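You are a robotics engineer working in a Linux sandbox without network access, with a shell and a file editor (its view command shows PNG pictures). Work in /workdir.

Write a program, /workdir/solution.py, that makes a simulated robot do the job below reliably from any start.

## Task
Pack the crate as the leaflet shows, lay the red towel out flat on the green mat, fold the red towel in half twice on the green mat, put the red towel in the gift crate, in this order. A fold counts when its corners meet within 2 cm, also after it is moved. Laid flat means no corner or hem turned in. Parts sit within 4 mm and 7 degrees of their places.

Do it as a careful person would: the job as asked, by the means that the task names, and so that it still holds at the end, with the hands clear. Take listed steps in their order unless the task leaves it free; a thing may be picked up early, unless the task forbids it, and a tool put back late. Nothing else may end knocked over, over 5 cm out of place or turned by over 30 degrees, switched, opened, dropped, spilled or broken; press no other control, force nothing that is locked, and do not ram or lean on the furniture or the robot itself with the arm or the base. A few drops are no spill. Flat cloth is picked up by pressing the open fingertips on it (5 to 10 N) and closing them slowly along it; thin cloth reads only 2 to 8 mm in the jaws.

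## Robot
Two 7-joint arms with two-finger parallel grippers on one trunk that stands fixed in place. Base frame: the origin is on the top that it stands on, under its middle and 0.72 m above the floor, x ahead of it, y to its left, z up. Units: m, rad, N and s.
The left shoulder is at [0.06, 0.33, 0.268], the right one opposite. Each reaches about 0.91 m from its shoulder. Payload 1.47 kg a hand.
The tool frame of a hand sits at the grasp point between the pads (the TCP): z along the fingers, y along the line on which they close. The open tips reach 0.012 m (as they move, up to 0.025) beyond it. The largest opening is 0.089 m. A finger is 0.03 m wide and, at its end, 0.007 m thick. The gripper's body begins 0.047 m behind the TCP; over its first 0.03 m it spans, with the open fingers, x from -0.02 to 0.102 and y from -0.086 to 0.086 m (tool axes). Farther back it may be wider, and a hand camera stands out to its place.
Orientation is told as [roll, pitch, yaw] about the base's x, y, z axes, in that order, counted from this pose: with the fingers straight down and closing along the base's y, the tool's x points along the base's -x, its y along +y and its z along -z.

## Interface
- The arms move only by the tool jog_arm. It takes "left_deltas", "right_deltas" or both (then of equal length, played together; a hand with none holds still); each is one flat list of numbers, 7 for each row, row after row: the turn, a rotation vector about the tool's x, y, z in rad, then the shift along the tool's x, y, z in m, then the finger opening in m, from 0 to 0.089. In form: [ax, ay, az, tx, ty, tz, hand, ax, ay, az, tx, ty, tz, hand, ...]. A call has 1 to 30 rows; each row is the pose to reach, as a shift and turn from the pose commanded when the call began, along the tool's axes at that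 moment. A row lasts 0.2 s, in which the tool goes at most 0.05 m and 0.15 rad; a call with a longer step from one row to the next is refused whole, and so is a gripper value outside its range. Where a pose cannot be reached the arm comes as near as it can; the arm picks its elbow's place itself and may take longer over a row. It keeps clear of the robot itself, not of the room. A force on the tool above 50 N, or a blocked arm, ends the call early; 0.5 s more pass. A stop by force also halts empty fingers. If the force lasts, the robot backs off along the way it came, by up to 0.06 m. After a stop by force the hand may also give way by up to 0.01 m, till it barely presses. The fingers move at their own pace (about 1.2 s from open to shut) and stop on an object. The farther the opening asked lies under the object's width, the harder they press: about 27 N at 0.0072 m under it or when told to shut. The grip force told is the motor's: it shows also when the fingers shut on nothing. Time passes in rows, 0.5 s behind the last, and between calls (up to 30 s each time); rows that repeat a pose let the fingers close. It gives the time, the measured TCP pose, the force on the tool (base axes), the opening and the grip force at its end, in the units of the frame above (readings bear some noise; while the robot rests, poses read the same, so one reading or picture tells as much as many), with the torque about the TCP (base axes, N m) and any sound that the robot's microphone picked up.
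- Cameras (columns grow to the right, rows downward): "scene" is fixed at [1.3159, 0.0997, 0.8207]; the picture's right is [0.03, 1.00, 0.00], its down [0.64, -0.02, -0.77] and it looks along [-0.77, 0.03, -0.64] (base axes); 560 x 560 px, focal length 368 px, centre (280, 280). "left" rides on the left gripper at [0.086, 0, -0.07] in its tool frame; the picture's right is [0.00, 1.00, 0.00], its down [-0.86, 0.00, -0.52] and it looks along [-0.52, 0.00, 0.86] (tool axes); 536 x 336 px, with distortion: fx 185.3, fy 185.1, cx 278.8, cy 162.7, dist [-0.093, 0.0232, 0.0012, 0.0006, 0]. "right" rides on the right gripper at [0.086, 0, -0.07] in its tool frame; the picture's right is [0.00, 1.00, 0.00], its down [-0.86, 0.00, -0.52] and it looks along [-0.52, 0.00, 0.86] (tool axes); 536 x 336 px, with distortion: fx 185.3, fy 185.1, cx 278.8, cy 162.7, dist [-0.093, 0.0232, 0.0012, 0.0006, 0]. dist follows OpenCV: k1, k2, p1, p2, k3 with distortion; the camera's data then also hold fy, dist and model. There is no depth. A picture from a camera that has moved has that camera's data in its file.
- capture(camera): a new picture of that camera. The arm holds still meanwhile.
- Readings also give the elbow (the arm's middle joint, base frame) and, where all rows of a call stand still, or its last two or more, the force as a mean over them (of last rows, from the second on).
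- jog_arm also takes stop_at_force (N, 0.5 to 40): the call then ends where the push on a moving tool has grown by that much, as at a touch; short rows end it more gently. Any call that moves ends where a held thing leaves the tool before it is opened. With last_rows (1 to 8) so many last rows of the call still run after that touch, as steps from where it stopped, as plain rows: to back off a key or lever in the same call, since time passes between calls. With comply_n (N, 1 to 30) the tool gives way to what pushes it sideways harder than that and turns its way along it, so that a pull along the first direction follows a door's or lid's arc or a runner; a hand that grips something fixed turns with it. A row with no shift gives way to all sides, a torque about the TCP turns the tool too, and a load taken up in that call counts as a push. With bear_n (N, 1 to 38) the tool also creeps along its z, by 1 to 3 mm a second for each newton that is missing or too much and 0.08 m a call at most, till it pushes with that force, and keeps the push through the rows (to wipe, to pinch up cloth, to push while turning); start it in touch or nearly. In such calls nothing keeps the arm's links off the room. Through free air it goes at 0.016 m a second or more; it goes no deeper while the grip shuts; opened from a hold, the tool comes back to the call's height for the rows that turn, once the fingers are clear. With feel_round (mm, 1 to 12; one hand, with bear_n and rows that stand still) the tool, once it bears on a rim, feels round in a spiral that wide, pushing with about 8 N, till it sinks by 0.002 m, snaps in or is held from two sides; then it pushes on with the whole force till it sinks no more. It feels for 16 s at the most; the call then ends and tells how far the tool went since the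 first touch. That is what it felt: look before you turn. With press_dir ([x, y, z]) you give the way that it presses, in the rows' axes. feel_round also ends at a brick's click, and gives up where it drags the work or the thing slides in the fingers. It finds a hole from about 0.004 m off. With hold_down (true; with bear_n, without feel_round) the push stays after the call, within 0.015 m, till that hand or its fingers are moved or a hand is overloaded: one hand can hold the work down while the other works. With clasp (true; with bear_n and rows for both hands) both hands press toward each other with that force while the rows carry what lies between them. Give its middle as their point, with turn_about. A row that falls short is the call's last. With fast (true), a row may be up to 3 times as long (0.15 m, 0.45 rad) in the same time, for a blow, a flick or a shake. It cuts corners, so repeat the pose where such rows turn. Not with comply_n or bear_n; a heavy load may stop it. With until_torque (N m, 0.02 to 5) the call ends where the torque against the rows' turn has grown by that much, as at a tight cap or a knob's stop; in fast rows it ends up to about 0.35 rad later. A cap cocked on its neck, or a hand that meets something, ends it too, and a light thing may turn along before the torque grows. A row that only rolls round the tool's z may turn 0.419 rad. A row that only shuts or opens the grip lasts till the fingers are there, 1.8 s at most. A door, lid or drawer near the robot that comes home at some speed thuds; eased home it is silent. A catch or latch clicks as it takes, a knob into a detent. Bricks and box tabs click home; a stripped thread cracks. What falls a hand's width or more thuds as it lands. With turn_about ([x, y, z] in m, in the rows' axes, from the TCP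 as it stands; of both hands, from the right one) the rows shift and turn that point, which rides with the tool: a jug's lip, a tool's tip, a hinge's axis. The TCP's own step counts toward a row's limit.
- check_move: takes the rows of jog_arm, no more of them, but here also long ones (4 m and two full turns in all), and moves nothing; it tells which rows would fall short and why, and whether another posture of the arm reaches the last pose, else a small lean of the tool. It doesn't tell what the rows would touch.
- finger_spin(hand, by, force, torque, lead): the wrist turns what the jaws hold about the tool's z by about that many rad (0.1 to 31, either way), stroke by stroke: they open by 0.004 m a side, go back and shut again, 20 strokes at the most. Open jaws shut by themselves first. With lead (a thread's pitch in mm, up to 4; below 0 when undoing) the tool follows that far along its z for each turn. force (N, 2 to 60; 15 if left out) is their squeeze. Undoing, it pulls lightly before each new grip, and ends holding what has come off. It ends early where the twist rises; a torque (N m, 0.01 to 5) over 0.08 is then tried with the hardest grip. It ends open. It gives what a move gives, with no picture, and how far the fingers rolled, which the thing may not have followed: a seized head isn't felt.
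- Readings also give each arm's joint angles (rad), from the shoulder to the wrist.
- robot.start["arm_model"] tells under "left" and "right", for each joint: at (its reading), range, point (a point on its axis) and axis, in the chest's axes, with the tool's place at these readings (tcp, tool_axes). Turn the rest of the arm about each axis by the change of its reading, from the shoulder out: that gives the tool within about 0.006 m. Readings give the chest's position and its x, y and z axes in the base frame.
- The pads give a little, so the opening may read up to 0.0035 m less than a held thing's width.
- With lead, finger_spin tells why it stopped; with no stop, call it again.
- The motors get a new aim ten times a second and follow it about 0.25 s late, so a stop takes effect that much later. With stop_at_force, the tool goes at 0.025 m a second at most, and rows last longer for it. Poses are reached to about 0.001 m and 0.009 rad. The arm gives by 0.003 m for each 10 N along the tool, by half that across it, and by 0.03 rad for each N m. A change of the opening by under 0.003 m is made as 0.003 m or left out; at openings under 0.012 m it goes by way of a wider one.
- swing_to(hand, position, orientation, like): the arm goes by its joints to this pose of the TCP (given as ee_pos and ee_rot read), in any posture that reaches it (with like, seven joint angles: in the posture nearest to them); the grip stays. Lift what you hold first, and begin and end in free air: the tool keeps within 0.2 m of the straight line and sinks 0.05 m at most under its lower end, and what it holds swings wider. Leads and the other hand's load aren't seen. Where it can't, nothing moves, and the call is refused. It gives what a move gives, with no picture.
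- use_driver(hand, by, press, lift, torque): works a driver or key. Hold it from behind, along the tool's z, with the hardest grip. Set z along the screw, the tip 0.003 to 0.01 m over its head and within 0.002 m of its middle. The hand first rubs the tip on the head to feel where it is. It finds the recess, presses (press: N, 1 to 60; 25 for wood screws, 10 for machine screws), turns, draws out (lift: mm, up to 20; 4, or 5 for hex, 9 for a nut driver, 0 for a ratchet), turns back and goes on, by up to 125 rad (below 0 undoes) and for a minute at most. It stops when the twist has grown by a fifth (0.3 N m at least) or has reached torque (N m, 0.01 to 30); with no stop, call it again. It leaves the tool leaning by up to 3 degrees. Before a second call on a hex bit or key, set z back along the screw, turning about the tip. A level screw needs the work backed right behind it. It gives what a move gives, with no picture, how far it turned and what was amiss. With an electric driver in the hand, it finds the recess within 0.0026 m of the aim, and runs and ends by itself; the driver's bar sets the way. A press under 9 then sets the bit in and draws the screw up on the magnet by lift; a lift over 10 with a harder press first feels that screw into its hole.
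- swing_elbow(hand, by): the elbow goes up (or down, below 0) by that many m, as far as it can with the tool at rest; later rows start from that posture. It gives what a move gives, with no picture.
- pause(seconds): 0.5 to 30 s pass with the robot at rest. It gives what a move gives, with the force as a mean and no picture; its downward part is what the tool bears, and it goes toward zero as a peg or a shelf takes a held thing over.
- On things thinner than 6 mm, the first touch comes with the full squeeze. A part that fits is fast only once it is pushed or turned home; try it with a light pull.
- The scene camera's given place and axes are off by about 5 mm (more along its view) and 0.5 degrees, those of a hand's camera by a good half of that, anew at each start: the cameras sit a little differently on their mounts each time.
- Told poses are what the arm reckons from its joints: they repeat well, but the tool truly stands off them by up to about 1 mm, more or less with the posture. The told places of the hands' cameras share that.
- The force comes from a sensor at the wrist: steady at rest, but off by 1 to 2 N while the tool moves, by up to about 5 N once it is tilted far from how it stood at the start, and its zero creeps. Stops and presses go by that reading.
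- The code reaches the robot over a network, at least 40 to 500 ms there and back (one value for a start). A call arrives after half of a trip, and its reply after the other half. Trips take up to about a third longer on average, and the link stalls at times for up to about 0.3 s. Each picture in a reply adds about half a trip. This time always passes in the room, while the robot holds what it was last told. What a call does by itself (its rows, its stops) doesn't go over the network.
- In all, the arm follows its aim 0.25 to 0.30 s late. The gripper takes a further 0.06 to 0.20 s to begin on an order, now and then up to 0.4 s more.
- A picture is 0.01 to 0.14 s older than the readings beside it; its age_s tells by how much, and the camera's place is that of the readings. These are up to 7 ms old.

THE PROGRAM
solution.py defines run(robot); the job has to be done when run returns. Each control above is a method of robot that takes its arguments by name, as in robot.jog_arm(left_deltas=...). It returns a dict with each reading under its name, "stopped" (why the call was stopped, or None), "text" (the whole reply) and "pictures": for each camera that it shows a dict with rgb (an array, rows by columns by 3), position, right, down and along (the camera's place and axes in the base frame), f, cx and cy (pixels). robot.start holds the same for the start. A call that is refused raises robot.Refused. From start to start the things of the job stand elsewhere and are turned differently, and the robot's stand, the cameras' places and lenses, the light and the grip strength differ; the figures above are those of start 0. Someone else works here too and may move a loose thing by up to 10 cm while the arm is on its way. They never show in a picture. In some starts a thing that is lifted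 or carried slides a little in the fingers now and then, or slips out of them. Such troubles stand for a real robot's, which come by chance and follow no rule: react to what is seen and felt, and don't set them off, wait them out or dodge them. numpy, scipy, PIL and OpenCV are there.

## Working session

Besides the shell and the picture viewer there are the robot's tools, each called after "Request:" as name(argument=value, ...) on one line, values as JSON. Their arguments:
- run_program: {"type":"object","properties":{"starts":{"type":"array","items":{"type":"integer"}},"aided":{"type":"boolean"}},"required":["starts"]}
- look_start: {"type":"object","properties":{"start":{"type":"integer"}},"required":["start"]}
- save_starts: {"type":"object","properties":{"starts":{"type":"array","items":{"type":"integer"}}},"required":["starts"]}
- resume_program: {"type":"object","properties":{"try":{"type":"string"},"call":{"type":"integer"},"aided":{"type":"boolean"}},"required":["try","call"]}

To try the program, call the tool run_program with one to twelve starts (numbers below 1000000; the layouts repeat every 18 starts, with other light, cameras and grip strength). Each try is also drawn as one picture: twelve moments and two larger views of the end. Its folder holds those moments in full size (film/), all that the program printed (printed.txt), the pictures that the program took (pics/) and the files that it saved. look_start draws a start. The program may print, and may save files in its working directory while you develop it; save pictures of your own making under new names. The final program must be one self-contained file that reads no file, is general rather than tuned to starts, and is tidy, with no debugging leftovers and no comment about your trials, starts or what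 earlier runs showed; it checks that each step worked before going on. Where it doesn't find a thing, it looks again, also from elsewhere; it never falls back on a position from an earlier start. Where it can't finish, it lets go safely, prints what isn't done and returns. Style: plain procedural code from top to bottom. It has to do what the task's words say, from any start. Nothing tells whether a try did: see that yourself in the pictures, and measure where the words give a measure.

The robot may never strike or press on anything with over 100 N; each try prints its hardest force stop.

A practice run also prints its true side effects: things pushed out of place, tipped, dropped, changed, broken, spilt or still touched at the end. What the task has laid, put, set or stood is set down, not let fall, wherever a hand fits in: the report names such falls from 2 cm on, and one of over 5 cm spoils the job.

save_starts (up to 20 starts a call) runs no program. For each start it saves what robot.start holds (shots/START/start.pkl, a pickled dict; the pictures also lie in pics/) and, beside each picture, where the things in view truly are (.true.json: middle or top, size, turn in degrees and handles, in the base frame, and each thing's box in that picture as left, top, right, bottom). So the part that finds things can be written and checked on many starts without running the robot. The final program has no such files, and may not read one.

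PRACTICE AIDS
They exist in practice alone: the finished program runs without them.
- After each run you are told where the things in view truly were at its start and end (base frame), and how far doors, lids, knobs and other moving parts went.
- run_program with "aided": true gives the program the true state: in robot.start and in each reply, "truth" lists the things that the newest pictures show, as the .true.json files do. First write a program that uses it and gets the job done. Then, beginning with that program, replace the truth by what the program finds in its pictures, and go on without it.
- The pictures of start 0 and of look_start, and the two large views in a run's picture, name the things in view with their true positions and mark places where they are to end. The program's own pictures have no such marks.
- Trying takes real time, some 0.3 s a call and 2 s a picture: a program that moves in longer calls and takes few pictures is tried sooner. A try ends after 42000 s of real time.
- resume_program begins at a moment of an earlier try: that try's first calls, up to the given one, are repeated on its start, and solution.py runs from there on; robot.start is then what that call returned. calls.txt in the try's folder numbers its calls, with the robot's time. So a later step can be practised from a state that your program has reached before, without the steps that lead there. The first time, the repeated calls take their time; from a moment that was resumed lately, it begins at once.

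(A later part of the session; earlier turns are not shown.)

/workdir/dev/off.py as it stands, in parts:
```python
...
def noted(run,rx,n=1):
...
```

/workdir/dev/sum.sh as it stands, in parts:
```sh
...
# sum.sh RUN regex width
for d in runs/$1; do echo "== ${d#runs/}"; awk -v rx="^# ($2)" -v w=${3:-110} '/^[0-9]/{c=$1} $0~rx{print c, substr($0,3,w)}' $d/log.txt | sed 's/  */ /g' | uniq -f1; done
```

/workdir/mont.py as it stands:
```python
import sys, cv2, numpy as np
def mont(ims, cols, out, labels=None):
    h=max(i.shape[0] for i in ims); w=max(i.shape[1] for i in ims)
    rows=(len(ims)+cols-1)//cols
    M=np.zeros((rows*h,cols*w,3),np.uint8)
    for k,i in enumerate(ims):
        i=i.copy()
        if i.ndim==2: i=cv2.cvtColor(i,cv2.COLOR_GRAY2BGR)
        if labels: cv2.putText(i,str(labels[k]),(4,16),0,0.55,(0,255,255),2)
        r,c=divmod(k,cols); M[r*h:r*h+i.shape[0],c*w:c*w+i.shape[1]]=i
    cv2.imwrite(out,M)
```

Request:
run_program(starts=[1044,1046,1047,1048,1049,1050,1087,1105,1052,1053,1054,1056], aided=true)

```text
start 1044: the program ran to its end; ended at 902 s after 476 calls; force stops 0; side effects: none; picture: runs/148_start1044/film.png
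truly, at the start (base frame, m): long divider middle [0.544, 0.056, 0.031], turned -135.0 degrees; short divider middle [0.47, 0.067, 0.031], turned -135.0 degrees; short divider middle [0.428, 0.11, 0.031], turned -135.0 degrees; greeting board middle [0.527, 0.166, 0.049], turned 135.0 degrees; tea tin middle [0.68, 0.007, 0.035], turned -120.0 degrees; candle tin middle [0.754, 0.131, 0.031], turned 161.0 degrees; cocoa tin middle [0.668, 0.228, 0.033], turned 122.0 degrees; red towel middle [0.336, 0.376, 0.029], its own corners [[0.353, 0.35, 0.004], [0.265, 0.429, 0.004], [0.355, 0.317, 0.061], [0.426, 0.279, 0.004]], 21% lying open; green mat top [0.29, 0.368, 0.003], turned 135.0 degrees; gift crate top [0.064, 0.686, 0.005], turned 135.0 degrees; gift crate leaflet middle [0.383, -0.144, 0.133], turned 133.0 degrees
truly, at the end (base frame, m): long divider middle [-0.003, 0.617, 0.03], turned -44.0 degrees; short divider middle [0.001, 0.566, 0.03], turned -136.0 degrees; short divider middle [-0.055, 0.621, 0.03], turned -135.0 degrees; greeting board middle [-0.065, 0.554, 0.065], turned -44.0 degrees; tea tin middle [0.029, 0.532, 0.04], turned 41.0 degrees; candle tin middle [-0.029, 0.591, 0.036], turned -52.0 degrees; cocoa tin middle [-0.086, 0.646, 0.038], turned -92.0 degrees; red towel middle [0.062, 0.687, 0.009], its own corners [[0.173, 0.662, 0.018], [0.17, 0.664, 0.006], [0.171, 0.664, 0.008], [0.17, 0.659, 0.01]], 26% lying open; green mat top [0.29, 0.368, 0.003], turned 135.0 degrees; gift crate top [0.065, 0.687, 0.005], turned 136.0 degrees; gift crate leaflet middle [0.383, -0.144, 0.133], turned 133.0 degrees; gift crate middle [0.033, 0.655, 0.021], turned 136.0 degrees

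start 1046: the program ran to its end; ended at 885 s after 446 calls; force stops 0; side effects: none; picture: runs/148_start1046/film.png
truly, at the start (base frame, m): long divider middle [0.544, 0.056, 0.031], turned -135.0 degrees; short divider middle [0.47, 0.067, 0.031], turned -135.0 degrees; short divider middle [0.428, 0.11, 0.031], turned -135.0 degrees; greeting board middle [0.527, 0.166, 0.049], turned 135.0 degrees; tea tin middle [0.655, 0.223, 0.035], turned 138.0 degrees; candle tin middle [0.712, 0.157, 0.031], turned -137.0 degrees; cocoa tin middle [0.63, -0.013, 0.033], turned -48.0 degrees; red towel middle [0.321, 0.337, 0.024], its own corners [[0.337, 0.36, 0.01], [0.214, 0.341, 0.004], [0.396, 0.326, 0.04], [0.473, 0.302, 0.004]], 24% lying open; green mat top [0.29, 0.368, 0.003], turned 135.0 degrees; gift crate top [0.064, 0.686, 0.005], turned 135.0 degrees; gift crate leaflet middle [0.38, -0.133, 0.133], turned 132.0 degrees
truly, at the end (base frame, m): long divider middle [-0.004, 0.619, 0.03], turned -45.0 degrees; short divider middle [0.0, 0.568, 0.03], turned -135.0 degrees; short divider middle [-0.056, 0.623, 0.03], turned -135.0 degrees; greeting board middle [-0.067, 0.555, 0.065], turned -45.0 degrees; tea tin middle [0.024, 0.535, 0.04], turned -65.0 degrees; candle tin middle [-0.032, 0.59, 0.036], turned 14.0 degrees; cocoa tin middle [-0.089, 0.646, 0.038], turned 115.0 degrees; red towel middle [0.068, 0.706, 0.008], its own corners [[0.183, 0.693, 0.012], [0.181, 0.703, 0.008], [0.18, 0.704, 0.006], [0.182, 0.697, 0.018]], 26% lying open; green mat top [0.29, 0.368, 0.003], turned 135.0 degrees; gift crate top [0.063, 0.688, 0.005], turned 135.0 degrees; gift crate middle [0.031, 0.656, 0.021], turned 135.0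 degrees; gift crate leaflet middle [0.38, -0.133, 0.133], turned 132.0 degrees
Once more: stopped in row 7 (left hand): the held thing left the tool; the commanded pose is now the measured one

start 1047: the program ran to its end; ended at 814 s after 415 calls; force stops 0; side effects: none; picture: runs/148_start1047/film.png
truly, at the start (base frame, m): long divider middle [0.544, 0.056, 0.031], turned -135.0 degrees; short divider middle [0.47, 0.067, 0.031], turned -135.0 degrees; short divider middle [0.428, 0.11, 0.031], turned -135.0 degrees; greeting board middle [0.527, 0.166, 0.049], turned 135.0 degrees; tea tin middle [0.704, 0.18, 0.035], turned 71.0 degrees; candle tin middle [0.596, 0.281, 0.031], turned -21.0 degrees; cocoa tin middle [0.632, 0.0, 0.033], turned 160.0 degrees; red towel middle [0.345, 0.393, 0.025], its own corners [[0.369, 0.409, 0.005], [0.255, 0.412, 0.004], [0.386, 0.334, 0.051], [0.486, 0.324, 0.004]], 22% lying open; green mat top [0.29, 0.368, 0.003], turned 135.0 degrees; gift crate top [0.064, 0.686, 0.005], turned 135.0 degrees; gift crate leaflet middle [0.363, -0.118, 0.133], turned 138.0 degrees
truly, at the end (base frame, m): long divider middle [-0.004, 0.619, 0.03], turned -44.0 degrees; short divider middle [0.0, 0.567, 0.03], turned -134.0 degrees; short divider middle [-0.056, 0.621, 0.03], turned -134.0 degrees; greeting board middle [-0.065, 0.555, 0.065], turned -44.0 degrees; tea tin middle [0.025, 0.534, 0.04], turned -141.0 degrees; candle tin middle [-0.031, 0.591, 0.036], turned 120.0 degrees; cocoa tin middle [-0.089, 0.644, 0.038], turned -36.0 degrees; red towel middle [0.057, 0.694, 0.009], its own corners [[0.171, 0.665, 0.014], [0.172, 0.674, 0.008], [0.174, 0.676, 0.006], [0.151, 0.69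, 0.014]], 27% lying open; green mat top [0.29, 0.368, 0.003], turned 135.0 degrees; gift crate top [0.063, 0.687, 0.005], turned 136.0 degrees; gift crate middle [0.032, 0.655, 0.021], turned 136.0 degrees; gift crate leaflet middle [0.363, -0.118, 0.133], turned 138.0 degrees

start 1048: the program ran to its end; ended at 1049 s after 510 calls; force stops 0; side effects: none; picture: runs/148_start1048/film.png
truly, at the start (base frame, m): long divider middle [0.544, 0.057, 0.031], turned -135.0 degrees; short divider middle [0.47, 0.067, 0.031], turned -135.0 degrees; short divider middle [0.428, 0.11, 0.031], turned -135.0 degrees; greeting board middle [0.527, 0.166, 0.049], turned 135.0 degrees; tea tin middle [0.633, 0.214, 0.035], turned 68.0 degrees; candle tin middle [0.66, 0.045, 0.031], turned -8.0 degrees; cocoa tin middle [0.594, 0.297, 0.033], turned 142.0 degrees; red towel middle [0.341, 0.31, 0.024], its own corners [[0.371, 0.285, 0.006], [0.25, 0.334, 0.004], [0.396, 0.257, 0.041], [0.481, 0.241, 0.004]], 23% lying open; green mat top [0.29, 0.368, 0.003], turned 135.0 degrees; gift crate top [0.064, 0.686, 0.005], turned 135.0 degrees; gift crate leaflet middle [0.378, -0.112, 0.133], turned 135.0 degrees
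truly, at the end (base frame, m): long divider middle [-0.005, 0.619, 0.03], turned -45.0 degrees; short divider middle [-0.001, 0.568, 0.03], turned -134.0 degrees; short divider middle [-0.057, 0.622, 0.03], turned -135.0 degrees; greeting board middle [-0.066, 0.556, 0.065], turned -44.0 degrees; tea tin middle [0.024, 0.534, 0.04], turned -116.0 degrees; candle tin middle [-0.034, 0.59, 0.036], turned 151.0 degrees; cocoa tin middle [-0.09, 0.645, 0.038], turned -79.0 degrees; red towel middle [0.058, 0.696, 0.009], its own corners [[0.173, 0.668, 0.011], [0.175, 0.68, 0.009], [0.175, 0.68, 0.008], [0.152, 0.694, 0.013]], 26% lying open; green mat top [0.29, 0.368, 0.003], turned 135.0 degrees; gift crate top [0.063, 0.688, 0.005], turned 135.0 degrees; gift crate middle [0.031, 0.656, 0.021], turned 135.0 degrees; gift crate leaflet middle [0.378, -0.112, 0.133], turned 135.0 degrees

start 1049: the program ran to its end; ended at 1233 s after 540 calls; force stops 0; side effects: gc towel is still touched; picture: runs/148_start1049/film.png
truly, at the start (base frame, m): long divider middle [0.544, 0.056, 0.031], turned -135.0 degrees; short divider middle [0.47, 0.067, 0.031], turned -135.0 degrees; short divider middle [0.428, 0.11, 0.031], turned -135.0 degrees; greeting board middle [0.527, 0.166, 0.049], turned 135.0 degrees; tea tin middle [0.586, -0.022, 0.035], turned -142.0 degrees; candle tin middle [0.58, 0.261, 0.031], turned -117.0 degrees; cocoa tin middle [0.718, 0.091, 0.033], turned 60.0 degrees; red towel middle [0.299, 0.305, 0.024], its own corners [[0.327, 0.315, 0.004], [0.226, 0.309, 0.004], [0.358, 0.266, 0.037], [0.448, 0.267, 0.004]], 23% lying open; green mat top [0.29, 0.368, 0.003], turned 135.0 degrees; gift crate top [0.064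, 0.686, 0.005], turned 135.0 degrees; gift crate leaflet middle [0.391, -0.132, 0.133], turned 136.0 degrees
truly, at the end (base frame, m): long divider middle [-0.005, 0.618, 0.03], turned -45.0 degrees; short divider middle [-0.001, 0.567, 0.03], turned -135.0 degrees; short divider middle [-0.056, 0.622, 0.03], turned -135.0 degrees; greeting board middle [-0.066, 0.556, 0.065], turned -45.0 degrees; tea tin middle [0.025, 0.531, 0.04], turned 22.0 degrees; candle tin middle [-0.032, 0.591, 0.036], turned 10.0 degrees; cocoa tin middle [-0.089, 0.645, 0.038], turned -145.0 degrees; red towel middle [0.273, 0.357, 0.059], its own corners [[0.3, 0.175, 0.148], [0.143, 0.478, 0.156], [0.32, 0.567, 0.018], [0.408, 0.195, 0.004]], 58% lying open; green mat top [0.29, 0.368, 0.003], turned 135.0 degrees; gift crate top [0.064, 0.686, 0.005], turned 135.0 degrees; gift crate middle [0.032, 0.654, 0.021], turned 135.0 degrees; gift crate leaflet middle [0.391, -0.132, 0.133], turned 136.0 degrees; blue t-shirt middle [0.058, -0.149, 0.035], its own corners (two of the hem, then the upper outer ends) [[0.03, -0.185, 0.003], [0.064, -0.161, 0.001], [0.142, -0.167, 0.001], [-0.028, -0.091, 0.001]], the middle of its top edge [0.086, -0.101, 0.007], 21% lying open
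CRASH TimeoutError('practice time is up')

start 1050: the program ran to its end; ended at 1184 s after 544 calls; force stops 0; side effects: none; picture: runs/148_start1050/film.png
truly, at the start (base frame, m): long divider middle [0.544, 0.056, 0.031], turned -135.0 degrees; short divider middle [0.47, 0.067, 0.031], turned -135.0 degrees; short divider middle [0.428, 0.11, 0.031], turned -135.0 degrees; greeting board middle [0.527, 0.166, 0.049], turned 135.0 degrees; tea tin middle [0.659, 0.205, 0.035], turned 63.0 degrees; candle tin middle [0.732, 0.087, 0.031], turned -92.0 degrees; cocoa tin middle [0.581, 0.294, 0.033], turned 139.0 degrees; red towel middle [0.275, 0.424, 0.024], its own corners [[0.296, 0.447, 0.008], [0.186, 0.438, 0.004], [0.331, 0.379, 0.041], [0.411, 0.383, 0.004]], 23% lying open; green mat top [0.29, 0.368, 0.003], turned 135.0 degrees; gift crate top [0.064, 0.686, 0.005], turned 135.0 degrees
truly, at the end (base frame, m): long divider middle [-0.004, 0.62, 0.03], turned -45.0 degrees; short divider middle [-0.001, 0.568, 0.03], turned -135.0 degrees; short divider middle [-0.056, 0.624, 0.03], turned -135.0 degrees; greeting board middle [-0.068, 0.556, 0.065], turned -45.0 degrees; tea tin middle [0.024, 0.534, 0.04], turned -151.0 degrees; candle tin middle [-0.033, 0.589, 0.036], turned 62.0 degrees; cocoa tin middle [-0.089, 0.648, 0.038], turned -88.0 degrees; red towel middle [0.055, 0.696, 0.01], its own corners [[0.173, 0.667, 0.006], [0.15, 0.693, 0.017], [0.165, 0.659, 0.02], [0.169, 0.664, 0.008]], 26% lying open; green mat top [0.29, 0.368, 0.003], turned 135.0 degrees; gift crate top [0.063, 0.688, 0.005], turned 135.0 degrees; gift crate middle [0.031, 0.656, 0.021], turned 135.0 degrees; gift crate leaflet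 middle [0.354, -0.123, 0.133], turned 142.0 degrees
Once more: stopped in row 4 (left hand): the held thing left the tool; the commanded pose is now the measured one

start 1087: the program ran to its end; ended at 490 s after 261 calls; force stops 2, the hardest at 68 N; side effects: none; picture: runs/148_start1087/film.png
truly, at the start (base frame, m): long divider middle [0.65, -0.345, 0.031], turned 180.0 degrees; short divider middle [0.58, -0.285, 0.031], turned 180.0 degrees; short divider middle [0.58, -0.225, 0.031], turned 180.0 degrees; greeting board middle [0.69, -0.255, 0.049], turned 90.0 degrees; tea tin middle [0.806, -0.333, 0.035], turned 111.0 degrees; candle tin middle [0.635, -0.418, 0.031], turned 14.0 degrees; cocoa tin middle [0.758, -0.226, 0.033], turned 87.0 degrees; red towel middle [0.648, 0.08, 0.027], its own corners [[0.683, 0.072, 0.004], [0.615, 0.154, 0.004], [0.63, 0.007, 0.049], [0.678, -0.069, 0.004]], 21% lying open; green mat top [0.665, 0.055, 0.003], turned 90.0 degrees; gift crate top [0.73, 0.44, 0.005], turned 90.0 degrees; gift crate leaflet middle [0.432, -0.325, 0.136], turned 89.0 degrees; square stamp middle [0.26, 0.47, 0.016], turned -78.0 degrees
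truly, at the end (base frame, m): long divider middle [0.658, -0.317, 0.018], turned -180.0 degrees; short divider middle [0.586, -0.285, 0.031], turned 180.0 degrees; short divider middle [0.58, -0.225, 0.031], turned 180.0 degrees; greeting board middle [0.69, -0.257, 0.049], turned 90.0 degrees; tea tin middle [0.806, -0.333, 0.035], turned 111.0 degrees; candle tin middle [0.635, -0.418, 0.031], turned 14.0 degrees; cocoa tin middle [0.761, -0.223, 0.033], turned 89.0 degrees; red towel middle [0.648, 0.08, 0.027], its own corners [[0.683, 0.072, 0.004], [0.615, 0.154, 0.004], [0.63, 0.007, 0.049], [0.678, -0.069, 0.004]], 21% lying open; green mat top [0.665, 0.055, 0.003], turned 90.0 degrees; gift crate top [0.73, 0.44, 0.005], turned 90.0 degrees; gift crate leaflet middle [0.431, -0.325, 0.136], turned 89.0 degrees; folded blue t-shirt middle [0.083, 0.553, 0.031], turned -89.0 degrees; folded blue t-shirt middle [0.094, 0.546, 0.01], turned -91.0 degrees
Once more: stopped in row 5 (right hand): the held thing left the tool; the commanded pose is now the measured one
Once more: the fingers met something at the long divider
Once more: the fingers met something at the long divider
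Once more: the fingers met something at the long divider
Once more: the fingers met something at the long divider
Once more: stopped in row 4 (right hand): the force on the tool passed its limit at 68 N (the readings are from after the stop); the commanded pose is now the measured one
Once more: stopped in row 3 (right hand): the force on the tool passed its limit at 50 N (the readings are from after the stop); the commanded pose is now the measured one
Once more: the fingers met something at the long divider
Once more: the fingers met something at the long divider
Not done: packing the crate, and spreading, folding and packing the towel (the fingers met something at the long divider).

start 1105: the program ran to its end; ended at 1661 s after 751 calls; force stops 0; side effects: gc towel is still touched; picture: runs/148_start1105/film.png
truly, at the start (base frame, m): long divider middle [0.65, -0.345, 0.031], turned 180.0 degrees; short divider middle [0.58, -0.285, 0.031], turned 180.0 degrees; short divider middle [0.58, -0.225, 0.031], turned 180.0 degrees; greeting board middle [0.69, -0.255, 0.049], turned 90.0 degrees; tea tin middle [0.806, -0.333, 0.035], turned 111.0 degrees; candle tin middle [0.635, -0.418, 0.031], turned 14.0 degrees; cocoa tin middle [0.758, -0.226, 0.033], turned 87.0 degrees; red towel middle [0.648, 0.08, 0.027], its own corners [[0.683, 0.072, 0.004], [0.615, 0.154, 0.004], [0.63, 0.007, 0.049], [0.678, -0.069, 0.004]], 21% lying open; green mat top [0.665, 0.055, 0.003], turned 90.0 degrees; gift crate top [0.73, 0.44, 0.005], turned 90.0 degrees; gift crate leaflet middle [0.432, -0.325, 0.136], turned 89.0 degrees; square stamp middle [0.26, 0.47, 0.016], turned -78.0 degrees
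truly, at the end (base frame, m): long divider middle [0.635, 0.439, 0.03], turned 90.0 degrees; short divider middle [0.601, 0.401, 0.03], turned 180.0 degrees; short divider middle [0.601, 0.478, 0.03], turned 180.0 degrees; greeting board middle [0.546, 0.44, 0.065], turned -90.0 degrees; tea tin middle [0.594, 0.359, 0.04], turned 164.0 degrees; candle tin middle [0.593, 0.44, 0.036], turned 62.0 degrees; cocoa tin middle [0.595, 0.52, 0.038], turned 117.0 degrees; red towel middle [0.584, 0.075, 0.016], its own corners [[0.716, -0.085, 0.005], [0.653, 0.165, 0.007], [0.553, 0.224, 0.054], [0.57, -0.111, 0.004]], 52% lying open; green mat top [0.665, 0.055, 0.003], turned 90.0 degrees; gift crate top [0.731, 0.44, 0.005], turned 90.0 degrees; gift crate middle [0.686, 0.44, 0.021], turned 90.0 degrees; gift crate leaflet middle [0.424, -0.349, 0.134], turned 91.0 degrees; square stamp middle [0.26, 0.47, 0.016], turned -78.0 degrees; oblong stamp middle [0.26, 0.55, 0.016], turned -20.0 degrees
Once more: the greeting board could not be stood up
Once more: the right hand did not get hold of the towel
Once more: the right hand did not get hold of the towel
CRASH TimeoutError('practice time is up')

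start 1052: the program ran to its end; ended at 1349 s after 587 calls; force stops 0; side effects: gc towel is still touched; picture: runs/148_start1052/film.png
truly, at the start (base frame, m): long divider middle [0.544, 0.056, 0.031], turned -135.0 degrees; short divider middle [0.47, 0.067, 0.031], turned -135.0 degrees; short divider middle [0.428, 0.11, 0.031], turned -135.0 degrees; greeting board middle [0.527, 0.166, 0.049], turned 135.0 degrees; tea tin middle [0.624, 0.257, 0.035], turned -10.0 degrees; candle tin middle [0.757, 0.058, 0.031], turned -79.0 degrees; cocoa tin middle [0.55, -0.033, 0.033], turned 14.0 degrees; red towel middle [0.258, 0.347, 0.027], its own corners [[0.285, 0.37, 0.005], [0.183, 0.369, 0.004], [0.299, 0.282, 0.043], [0.373, 0.28, 0.004]], 21% lying open; green mat top [0.29, 0.368, 0.003], turned 135.0 degrees; gift crate top [0.064, 0.686, 0.005], turned 135.0 degrees; gift crate leaflet middle [0.374, -0.138, 0.133], turned 139.0 degrees
truly, at the end (base frame, m): long divider middle [-0.004, 0.619, 0.03], turned -45.0 degrees; short divider middle [-0.001, 0.567, 0.03], turned -135.0 degrees; short divider middle [-0.056, 0.623, 0.03], turned -135.0 degrees; greeting board middle [-0.067, 0.556, 0.065], turned -45.0 degrees; tea tin middle [0.024, 0.534, 0.04], turned 128.0 degrees; candle tin middle [-0.031, 0.588, 0.036], turned 76.0 degrees; cocoa tin middle [-0.089, 0.647, 0.038], turned -176.0 degrees; red towel middle [0.296, 0.313, 0.01], its own corners [[0.366, 0.187, 0.018], [0.262, 0.536, 0.057], [0.458, 0.422, 0.004], [0.263, 0.08, 0.004]], 57% lying open; green mat top [0.29, 0.368, 0.003], turned 135.0 degrees; gift crate top [0.065, 0.687, 0.005], turned 135.0 degrees; gift crate middle [0.033,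 0.656, 0.021], turned 135.0 degrees; gift crate leaflet middle [0.374, -0.138, 0.133], turned 139.0 degrees; blue t-shirt middle [0.058, -0.149, 0.035], its own corners (two of the hem, then the upper outer ends) [[0.03, -0.185, 0.003], [0.064, -0.161, 0.001], [0.142, -0.167, 0.001], [-0.028, -0.091, 0.001]], the middle of its top edge [0.086, -0.101, 0.007], 21% lying open
Once more: the left hand did not get hold of the towel
CRASH TimeoutError('practice time is up')

start 1053: the program ran to its end; ended at 1236 s after 575 calls; force stops 0; side effects: gc towel is still touched; picture: runs/148_start1053/film.png
truly, at the start (base frame, m): long divider middle [0.544, 0.056, 0.031], turned -135.0 degrees; short divider middle [0.47, 0.067, 0.031], turned -135.0 degrees; short divider middle [0.428, 0.11, 0.031], turned -135.0 degrees; greeting board middle [0.527, 0.166, 0.049], turned 135.0 degrees; tea tin middle [0.614, 0.022, 0.035], turned -127.0 degrees; candle tin middle [0.75, 0.1, 0.031], turned 111.0 degrees; cocoa tin middle [0.626, 0.264, 0.033], turned -144.0 degrees; red towel middle [0.357, 0.331, 0.022], its own corners [[0.366, 0.36, 0.01], [0.264, 0.35, 0.004], [0.426, 0.299, 0.045], [0.482, 0.302, 0.004]], 24% lying open; green mat top [0.29, 0.368, 0.003], turned 135.0 degrees; gift crate top [0.064, 0.686, 0.005], turned 135.0 degrees; gift crate leaflet middle [0.344, -0.117, 0.133], turned 139.0 degrees
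truly, at the end (base frame, m): long divider middle [-0.004, 0.618, 0.03], turned -45.0 degrees; short divider middle [0.0, 0.566, 0.03], turned -135.0 degrees; short divider middle [-0.055, 0.621, 0.03], turned -135.0 degrees; tea tin middle [0.025, 0.532, 0.04], turned 37.0 degrees; red towel middle [0.333, 0.417, 0.012], its own corners [[0.442, 0.394, 0.004], [0.426, 0.395, 0.02], [0.445, 0.381, 0.007], [0.436, 0.391, 0.006]], 24% lying open; green mat top [0.29, 0.368, 0.003], turned 135.0 degrees; gift crate top [0.064, 0.686, 0.005], turned 135.0 degrees; gift crate middle [0.033, 0.654, 0.021], turned 135.0 degrees; gift crate leaflet middle [0.344, -0.117, 0.133], turned 139.0 degrees
Once more: the right hand did not get hold of the towel
CRASH TimeoutError('practice time is up')

start 1054: the program ran to its end; ended at 1367 s after 660 calls; force stops 0; side effects: none; picture: runs/148_start1054/film.png
truly, at the start (base frame, m): long divider middle [0.544, 0.057, 0.031], turned -135.0 degrees; short divider middle [0.47, 0.067, 0.031], turned -135.0 degrees; short divider middle [0.428, 0.11, 0.031], turned -135.0 degrees; greeting board middle [0.527, 0.166, 0.049], turned 135.0 degrees; tea tin middle [0.698, 0.023, 0.035], turned -17.0 degrees; candle tin middle [0.696, 0.172, 0.031], turned -133.0 degrees; cocoa tin middle [0.628, 0.218, 0.033], turned 141.0 degrees; red towel middle [0.251, 0.411, 0.026], its own corners [[0.287, 0.428, 0.011], [0.181, 0.509, 0.004], [0.306, 0.351, 0.048], [0.359, 0.316, 0.004]], 22% lying open; green mat top [0.29, 0.368, 0.003], turned 135.0 degrees; gift crate top [0.064, 0.686, 0.005], turned 135.0 degrees; gift crate leaflet middle [0.331, -0.102, 0.133], turned 136.0 degrees
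truly, at the end (base frame, m): long divider middle [-0.005, 0.617, 0.03], turned -45.0 degrees; short divider middle [-0.002, 0.565, 0.03], turned -135.0 degrees; short divider middle [-0.057, 0.621, 0.03], turned -135.0 degrees; greeting board middle [-0.068, 0.555, 0.065], turned -45.0 degrees; tea tin middle [0.024, 0.533, 0.04], turned -127.0 degrees; candle tin middle [-0.033, 0.59, 0.036], turned 17.0 degrees; cocoa tin middle [-0.09, 0.646, 0.038], turned -73.0 degrees; red towel middle [0.255, 0.364, 0.005], its own corners [[0.454, 0.252, 0.007], [0.259, 0.594, 0.004], [0.145, 0.521, 0.006], [0.33, 0.182, 0.006]], 75% lying open; green mat top [0.29, 0.368, 0.003], turned 135.0 degrees; gift crate top [0.063, 0.686, 0.005], turned 135.0 degrees; gift crate middle [0.031, 0.654, 0.021], turned 135.0 degrees; gift crate leaflet middle [0.334, -0.104, 0.133], turned 135.0 degrees
Once more: the right hand cannot reach the towel
CRASH TimeoutError('practice time is up')

start 1056: the program ran to its end; ended at 1277 s after 666 calls; force stops 0; side effects: gc towel is still touched; picture: runs/148_start1056/film.png
truly, at the start (base frame, m): long divider middle [0.544, 0.056, 0.031], turned -135.0 degrees; short divider middle [0.47, 0.067, 0.031], turned -135.0 degrees; short divider middle [0.428, 0.11, 0.031], turned -135.0 degrees; greeting board middle [0.527, 0.166, 0.049], turned 135.0 degrees; tea tin middle [0.547, -0.038, 0.035], turned 168.0 degrees; candle tin middle [0.695, 0.024, 0.031], turned 128.0 degrees; cocoa tin middle [0.612, 0.247, 0.033], turned -96.0 degrees; red towel middle [0.29, 0.318, 0.024], its own corners [[0.321, 0.336, 0.004], [0.21, 0.337, 0.004], [0.337, 0.259, 0.027], [0.419, 0.232, 0.004]], 23%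 lying open; green mat top [0.29, 0.368, 0.003], turned 135.0 degrees; gift crate top [0.064, 0.686, 0.005], turned 135.0 degrees; gift crate leaflet middle [0.379, -0.135, 0.133], turned 139.0 degrees; gift crate middle [0.032, 0.654, 0.021], turned 135.0 degrees
truly, at the end (base frame, m): long divider middle [-0.005, 0.619, 0.03], turned -45.0 degrees; short divider middle [-0.001, 0.568, 0.03], turned -134.0 degrees; short divider middle [-0.057, 0.622, 0.03], turned -134.0 degrees; greeting board middle [-0.066, 0.556, 0.065], turned -45.0 degrees; tea tin middle [0.025, 0.532, 0.04], turned -20.0 degrees; candle tin middle [-0.032, 0.589, 0.036], turned -72.0 degrees; cocoa tin middle [-0.089, 0.645, 0.038], turned 48.0 degrees; red towel middle [0.256, 0.351, 0.008], its own corners [[0.311, 0.174, 0.006], [0.132, 0.473, 0.004], [0.28, 0.564, 0.015], [0.411, 0.193, 0.009]], 66% lying open; green mat top [0.29, 0.368, 0.003], turned 135.0 degrees; gift crate top [0.063, 0.687, 0.005], turned 135.0 degrees; gift crate middle [0.031, 0.655, 0.021], turned 135.0 degrees; gift crate leaflet middle [0.379, -0.135, 0.133], turned 139.0 degrees
With the towel: the corners of the towel no longer meet
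CRASH TimeoutError('practice time is up')
```

```bash
cd /workdir; python dev/t20.py 148 | cut -c1-190; for s in 1044 1046 1047 1048 1050 1053 1056; do echo == $s; grep -h '^# \(FLAT\|ONCE\|FOLD\|SEE\|slide\|gaps\|END\)' runs/148_start$s/log.txt | sed 's/\[0\.1[^]]*\]//; s/[ ]\+/ /g' | cut -c3-125 | grep -v 'SEE \(0.185\|-0.072\|0.065\)'; done
```

```text
148:1044 D 354h. 390.. 392..! FLAT
148:1046 D 387h. 394..! FLAT
148:1047 D 349h. 391..! FLAT
148:1048 D 383.. 397.O 389.. 394..! s s FLAT
148:1049 D 369h. 384.O D 330.O D 325.U 381..
148:1050 D 355.O 389..! FLAT
148:1052 D 319hU 375.. [T:the left hand did not ] 376.. 395.. D 359.O 393O. D 381OO
148:1053 D 385hU 366OO [T:the right hand did not] 395UO D 379.. 395..! FLAT
148:1054 D 366.. [T:the right hand cannot ] 367.O 381U. 400O. D 393h. 391.. 383.. 390.. D 371h. 399..!
148:1056 D 368h. 400O.! FLAT [T:the corners of the tow] D 326.. 396..!
148:1105 D 349.O 339.U [T:the right hand did not] 370OO 344.U [T:the right hand did not] D 363.O 344.. 360.O
== 1044
gaps [0.0047 0.01 0.0053 0.0059]
FLAT ('(184,-100,4) (-201,-112,10) (-220,159,1) (174,175,4)', 0.99, 0.013)
ONCE ('(179,83,4) (-215,74,1) (-217,76,2) (176,83,11)', 0.49, 0.029)
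FOLD (-123,15,0) [0.0018 0.0008] 0.99 ('(-214,75,1) (-4,1,3) (-9,-5,3) (-11,1,11)', 15, 0.023)
SEE 0.295 ('(-92,108,1) (-1,1,3) (-8,-5,3) (-7,3,12)', 13, 0.044) 0.0039
SEE -0.025 ('(240,124,19) (-1,2,21) (-6,-3,24) (-9,4,33)', 17, 0.065) 0.0039
SEE -0.089 ('(295,123,3) (-1,0,5) (-5,-4,7) (-5,1,16)', 14, 0.031) 0.0039
FOLD (391,62,0) [ 0.0029 -0.0025] 0.998 ('(295,124,3) (-1,1,5) (-4,-4,7) (-4,1,15)', 13, 0.024)
slide (287,124,8) [0.004 0. ] 0.93
END 34 min 04:15
== 1046
gaps [0.0033 0.0066 0.004 0.0048]
FLAT ('(182,171,1) (-214,160,1) (-206,-112,10) (187,-99,14)', 1.0, 0.017)
ONCE ('(178,84,3) (-218,76,3) (-219,76,1) (178,84,1)', 0.49, 0.03)
FOLD (-121,15,0) [ 0.0023 -0. ] 0.994 ('(-219,76,1) (0,-1,3) (-10,-10,6) (-3,-1,11)', 15, 0.024)
SEE 0.295 ('(-90,122,1) (1,0,3) (-9,-9,6) (-2,-2,12)', 14, 0.052) 0.004
SEE -0.025 ('(267,144,26) (0,-1,30) (2,-8,44) (1,-10,49)', 25, 0.069) 0.0036
SEE -0.089 ('(301,141,3) (-1,-1,5) (-9,-8,9) (-6,-6,15)', 14, 0.037) 0.0036
FOLD (391,68,0) [ 0.003 -0.002] 0.997 ('(302,141,3) (-1,-1,5) (-9,-8,9) (-6,-4,14)', 13, 0.025)
slide (294,137,8) [-0.004 -0.01 ] 0.98
FOLD (394,74,0) [ 0.0013 -0.0017] 0.999 ('(308,152,3) (0,0,5) (-9,-6,9) (-6,-4,14)', 13, 0.025)
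slide (301,147,8) [-0.004 -0.008] 0.96
FOLD (398,79,0) [ 0.0012 -0.0014] 0.998 ('(315,159,3) (-1,0,5) (-10,-6,9) (-6,-4,15)', 14, 0.025)
slide (307,156,8) [-0.004 -0.01 ] 0.94
END 31 min 04:11
== 1047
gaps [0.0035 0.0044 0.0038 0.0072]
FLAT ('(183,172,1) (-211,163,1) (-206,-110,6) (187,-96,15)', 1.0, 0.018)
ONCE ('(177,84,2) (-218,74,3) (-220,76,1) (176,84,1)', 0.48, 0.03)
FOLD (-120,17,0) [0.0009 0.0018] 1.0 ('(-220,76,1) (0,-4,2) (-4,0,8) (-1,2,11)', 11, 0.018)
SEE 0.295 ('(-89,117,1) (0,-4,3) (-3,-3,10) (17,-1,9)', 20, 0.057) 0.0034
SEE -0.025 ('(268,141,25) (0,-4,29) (8,-11,40) (15,-8,18)', 23, 0.073) 0.0034
SEE -0.089 ('(299,135,3) (-1,-4,5) (-6,-10,10) (27,-7,11)', 33, 0.043) 0.0034
FOLD (395,65,0) [-0.0007 -0.0019] 1.005 ('(300,135,3) (0,-3,5) (-6,-10,11) (26,-6,11)', 32, 0.033)
slide (294,123,8) [0.002 0.008] 0.84
END 32 min 04:12
== 1048
gaps [0.0131 0.0037 0.013 0.0046]
gaps [0.0039 0.0026 0.0037 0.0028]
FLAT ('(177,191,2) (-219,161,1) (-198,-110,12) (195,-85,1)', 1.0, 0.016)
ONCE ('(178,84,6) (-217,78,2) (-222,75,1) (176,83,1)', 0.48, 0.028)
FOLD (-120,15,0) [ 0.0008 -0.0009] 0.999 ('(-222,75,1) (1,-1,3) (-3,0,8) (2,2,10)', 9, 0.02)
SEE 0.295 ('(-86,121,1) (1,-1,3) (-3,-4,8) (18,-3,12)', 22, 0.055) 0.0041
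SEE -0.025 ('(269,146,24) (0,-1,26) (0,-13,39) (18,-9,20)', 26, 0.072) 0.0041
SEE -0.089 ('(300,138,5) (1,-1,6) (-6,-11,8) (28,-6,9)', 34, 0.042) 0.0041
FOLD (396,66,0) [-0.0004 -0.0009] 0.999 ('(302,139,5) (0,0,6) (-7,-10,8) (26,-6,10)', 33, 0.032)
slide (297,128,8) [0.004 0.006] 0.83
END 38 min 04:18
== 1050
gaps [0.0038 0.0042 0.0034 0.0063]
FLAT ('(-200,-100,22) (188,-97,13) (181,174,1) (-207,160,1)', 0.98, 0.025)
ONCE ('(-221,75,1) (176,83,1) (176,82,4) (-213,72,3)', 0.48, 0.03)
FOLD (-120,17,0) [ 0.0003 -0.0019] 0.998 ('(-221,75,1) (-1,-7,2) (-4,-5,7) (2,1,12)', 13, 0.03)
FOLD (-120,17,0) [-0.0028 -0.0024] 0.995 ('(-221,75,1) (-1,-7,1) (-4,-6,10) (18,3,13)', 25, 0.04)
FOLD (-118,18,0) [ 0.0011 -0.0029] 0.995 ('(-221,75,1) (-1,-7,1) (-4,-7,10) (25,3,12)', 31, 0.039)
FOLD (-111,18,0) [ 0.0058 -0.0029] 0.991 ('(-218,75,1) (-1,-7,2) (-3,-10,9) (33,3,10)', 38, 0.04)
SEE 0.295 ('(-92,116,1) (-1,-8,2) (-1,-11,9) (33,2,10)', 37, 0.059) 0.0033
SEE -0.025 ('(270,130,34) (-2,-6,39) (5,-11,45) (11,1,18)', 30, 0.081) 0.0033
SEE -0.089 ('(294,128,3) (0,-6,5) (0,-11,16) (35,1,14)', 38, 0.047) 0.0033
FOLD (402,63,0) [ 0.0118 -0.0032] 0.991 ('(295,128,3) (1,-5,5) (0,-11,17) (35,2,14)', 37, 0.032)
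slide (293,118,8) [0.002 0.006] 0.77
END 45 min 04:26
== 1053
gaps [0.0114 0.0043 0.0036 0.0072]
FLAT ('(-201,-111,7) (175,-94,10) (190,167,3) (-206,164,1)', 0.99, 0.016)
ONCE ('(-218,77,1) (161,67,1) (182,84,3) (-213,71,3)', 0.49, 0.029)
FOLD (-123,14,0) [ 0.0023 -0.0012] 0.997 ('(-218,77,1) (2,-8,3) (-13,-8,3) (11,-10,17)', 28, 0.027)
END 52 min 04:33
== 1056
gaps [0.0048 0.0064 0.0045 0.0033]
FLAT ('(-195,-111,4) (187,-91,19) (190,174,1) (-206,164,3)', 0.98, 0.022)
ONCE ('(-221,75,2) (176,83,1) (177,84,3) (-220,75,6)', 0.47, 0.029)
FOLD (-120,17,0) [ 0.0001 -0.0009] 0.998 ('(-221,75,2) (1,-1,4) (-2,1,6) (1,3,12)', 10, 0.019)
FOLD (-116,17,0) [-0.002 -0.0017] 0.997 ('(-218,76,2) (1,0,4) (-1,1,6) (10,0,14)', 16, 0.032)
SEE 0.295 ('(-87,119,3) (1,0,5) (-1,-3,8) (20,-4,15)', 24, 0.053) 0.0037
SEE -0.025 ('(270,139,28) (-1,-4,33) (1,-12,44) (16,-9,19)', 29, 0.077) 0.0037
SEE -0.089 ('(301,137,9) (-1,-2,10) (-6,-12,14) (30,-9,14)', 36, 0.042) 0.0037
FOLD (395,64,0) [-0.0007 0.001 ] 0.985 ('(303,137,9) (-1,-1,10) (-6,-11,14) (29,-8,14)', 35, 0.039)
slide (295,126,8) [0.002 0.002] 0.7
END 52 min 04:32
```

```bash
cd /workdir/dev && cat t20.py | head -30; cat t6.py
```

```text
import glob,re,os,numpy as np
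def pts(l): return np.array([[int(x) for x in m] for m in re.findall(r'\((-?\d+),(-?\d+),(-?\d+)\)',l)])
import sys
seen=set()
for d in sorted(glob.glob('/workdir/runs/%s_start*'%(sys.argv[1] if len(sys.argv)>1 else '1[2-4][0-9]'))):
    if not os.path.exists(d+'/log.txt'): continue
    out=[];prev='-';C=None
    for l in open(d+'/log.txt'):
        if l.startswith('# map'): C=pts(l)
        elif l.startswith('# lowest'): 
            if not out or out[-1]!='D': out.append('D')
        elif l.startswith('# FLAT'): out.append('FLAT')
        elif l.startswith('# smoothed'): out.append('s')
        elif l.startswith('# TROUBLE') and out: out.append('[T:'+l[10:32]+']') if out[-1][:10]!='[T:'+l[10:17] else 0
        elif l.startswith('# hem') and C is not None and len(C)==4:
            E=pts(l); s='%d'%np.linalg.norm(E[0]-E[1])
            for e in E:
                c=C[np.argmin(np.linalg.norm(C[:,:2]-e[:2],axis=1))]; o=np.linalg.norm(c[:2]-e[:2])
                s+='.' if o<12 and c[2]<12 else 'h' if e[1]==-220 else 'U' if c[2]<5 else 'O'
            out.append(s+('!' if 'True' in l else ''))
    if out: print(os.path.basename(d).replace('_start',':'),' '.join(out))
from off import *
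rows=[]
for run in sys.argv[1:]:
    N=noted(run,r'^# map',1); ims=[]; last=None
    for l,call,fs in N:
        C=np.array([[int(x) for x in m] for m in re.findall(r'\((-?\d+),(-?\d+),(-?\d+)\)',l)])
        if last is not None and call-last<=4: last=call; continue
        last=call
        p=load(fs[-1]); hu,hv=0.27,0.24; u=np.linspace(hu,-hu,260); v=np.linspace(hv,-hv,231)
        P=on_mat(0,0,0.002)+u[None,:,None]*way(1,0)+v[:,None,None]*way(0,1); uv=project(p,P).astype(np.float32)
        im=cv2.remap(cv2.imread(fs[-1]),uv[...,0],uv[...,1],cv2.INTER_CUBIC)
        for c in C: cv2.circle(im,(int((hu-c[0]/1e3)/2/hu*260),int((hv-c[1]/1e3)/2/hv*231)),3,(255,0,0),-1)
        cv2.putText(im,f'{run[-4:]} {call}',(3,14),0,0.5,(0,0,0),2); ims.append(im)
    ims+=[ims[0]*0]*(-len(ims)%6)
    rows+=[np.hstack(ims[i:i+6]) for i in range(0,len(ims),6)]
cv2.imwrite('/workdir/viz/a.png',np.vstack(rows))
```

```bash
cd /workdir/dev && python t6.py 148_start1049 148_start1052 148_start1054
```

```text
(no output)
```

View /workdir/viz/a.png

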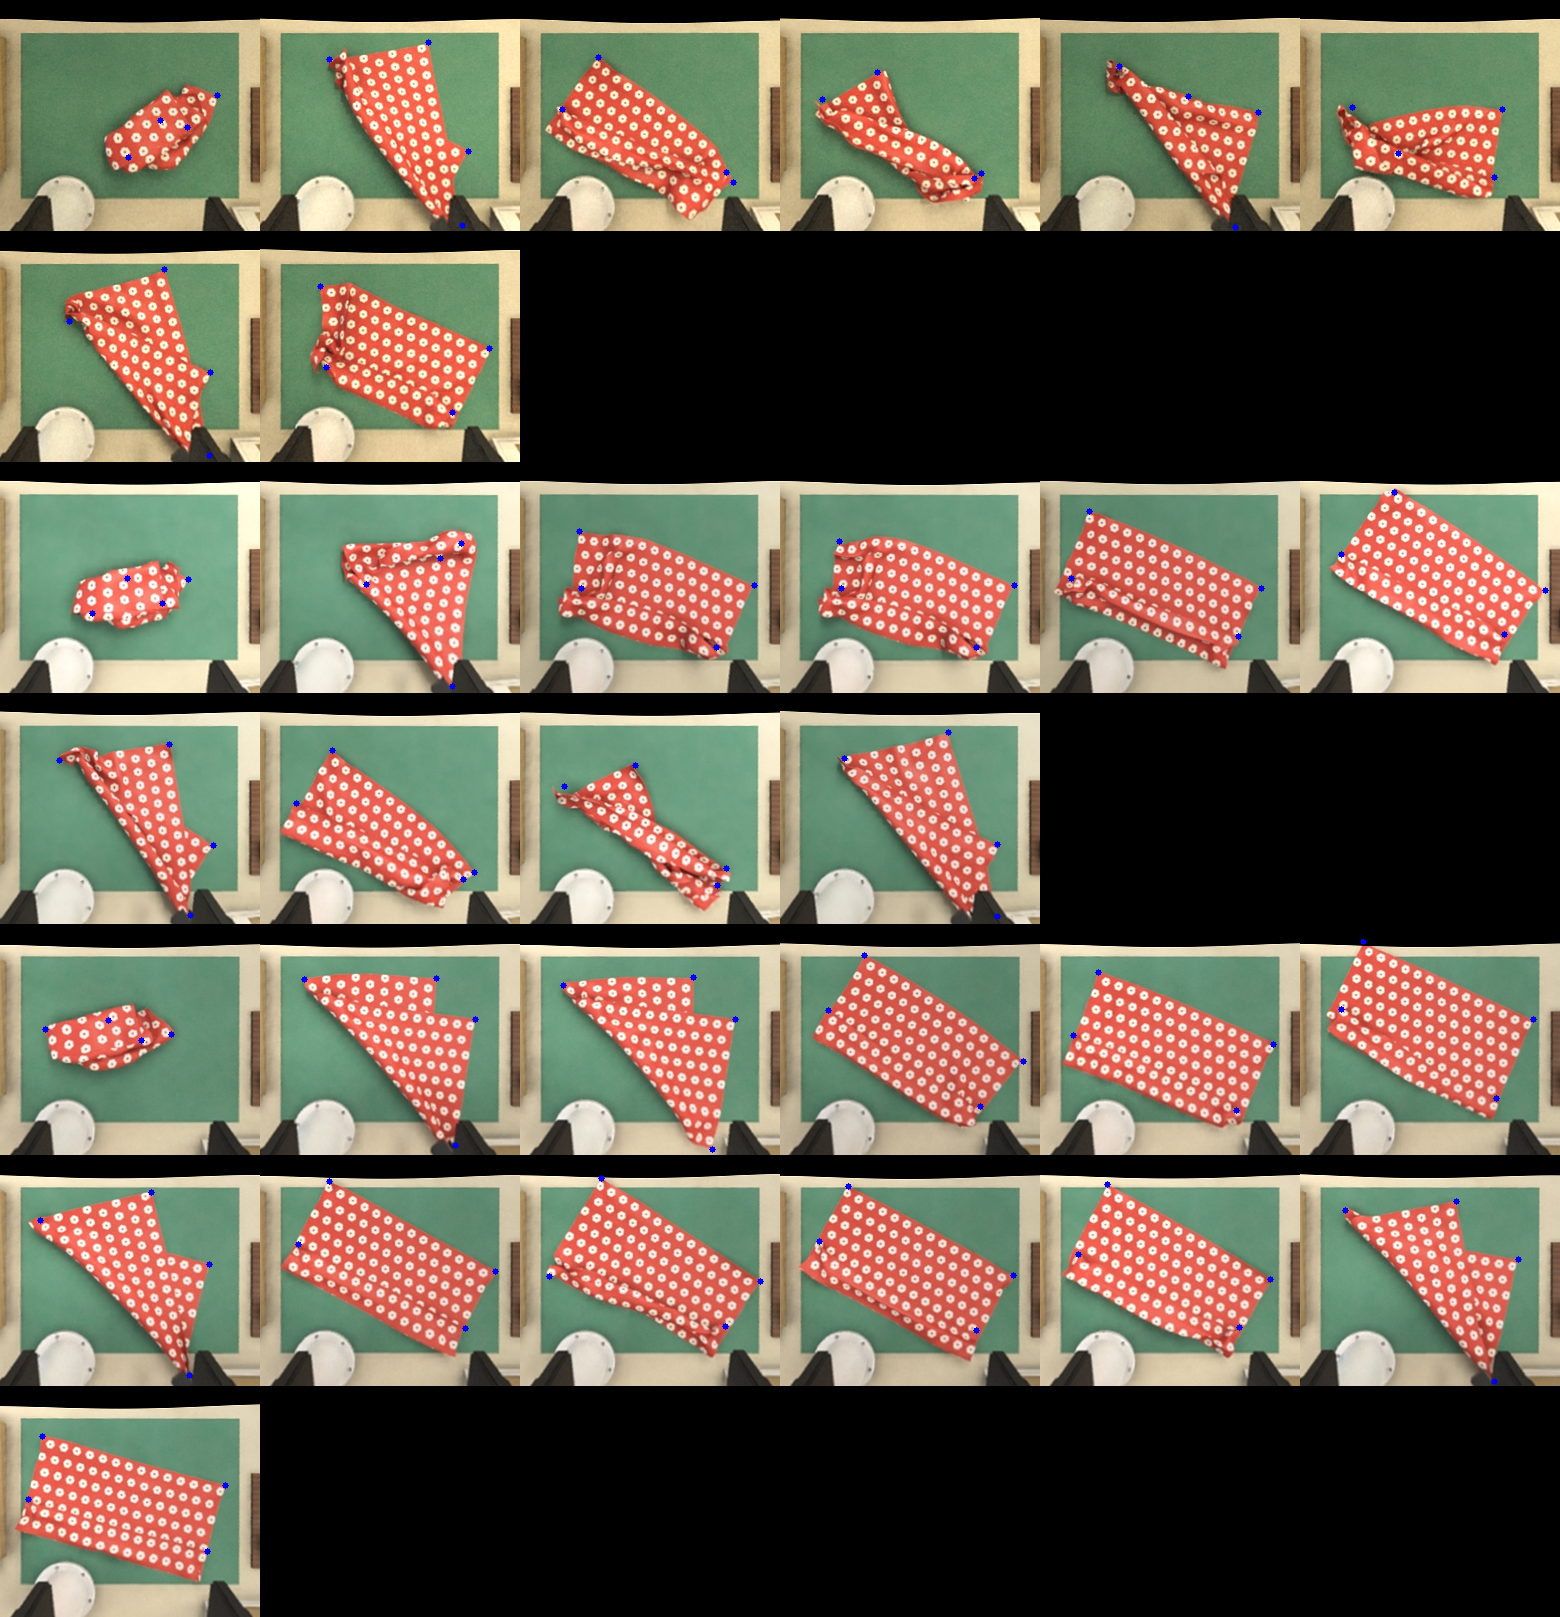

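```bash
cd /workdir/dev && cat > t28.py <<'E'
from off import *
rows=[]
for run in sys.argv[1:]:
    a=noted(run,r'^# edge',1)[0][2]+[x[2][0] for x in noted(run,r'^# SEE',1)[0:6:5]]+noted(run,r'^# slide',1)[0][2]
    rows.append(np.hstack([cv2.resize(cv2.imread(f)[30:270,150:470],None,fx=1.1,fy=1.1,interpolation=cv2.INTER_CUBIC) for f in a]))
cv2.imwrite('/workdir/viz/a.png',np.vstack(rows))
E
python t28.py 148_start1044 148_start1047 148_start1048
```

```text
(no output)
```

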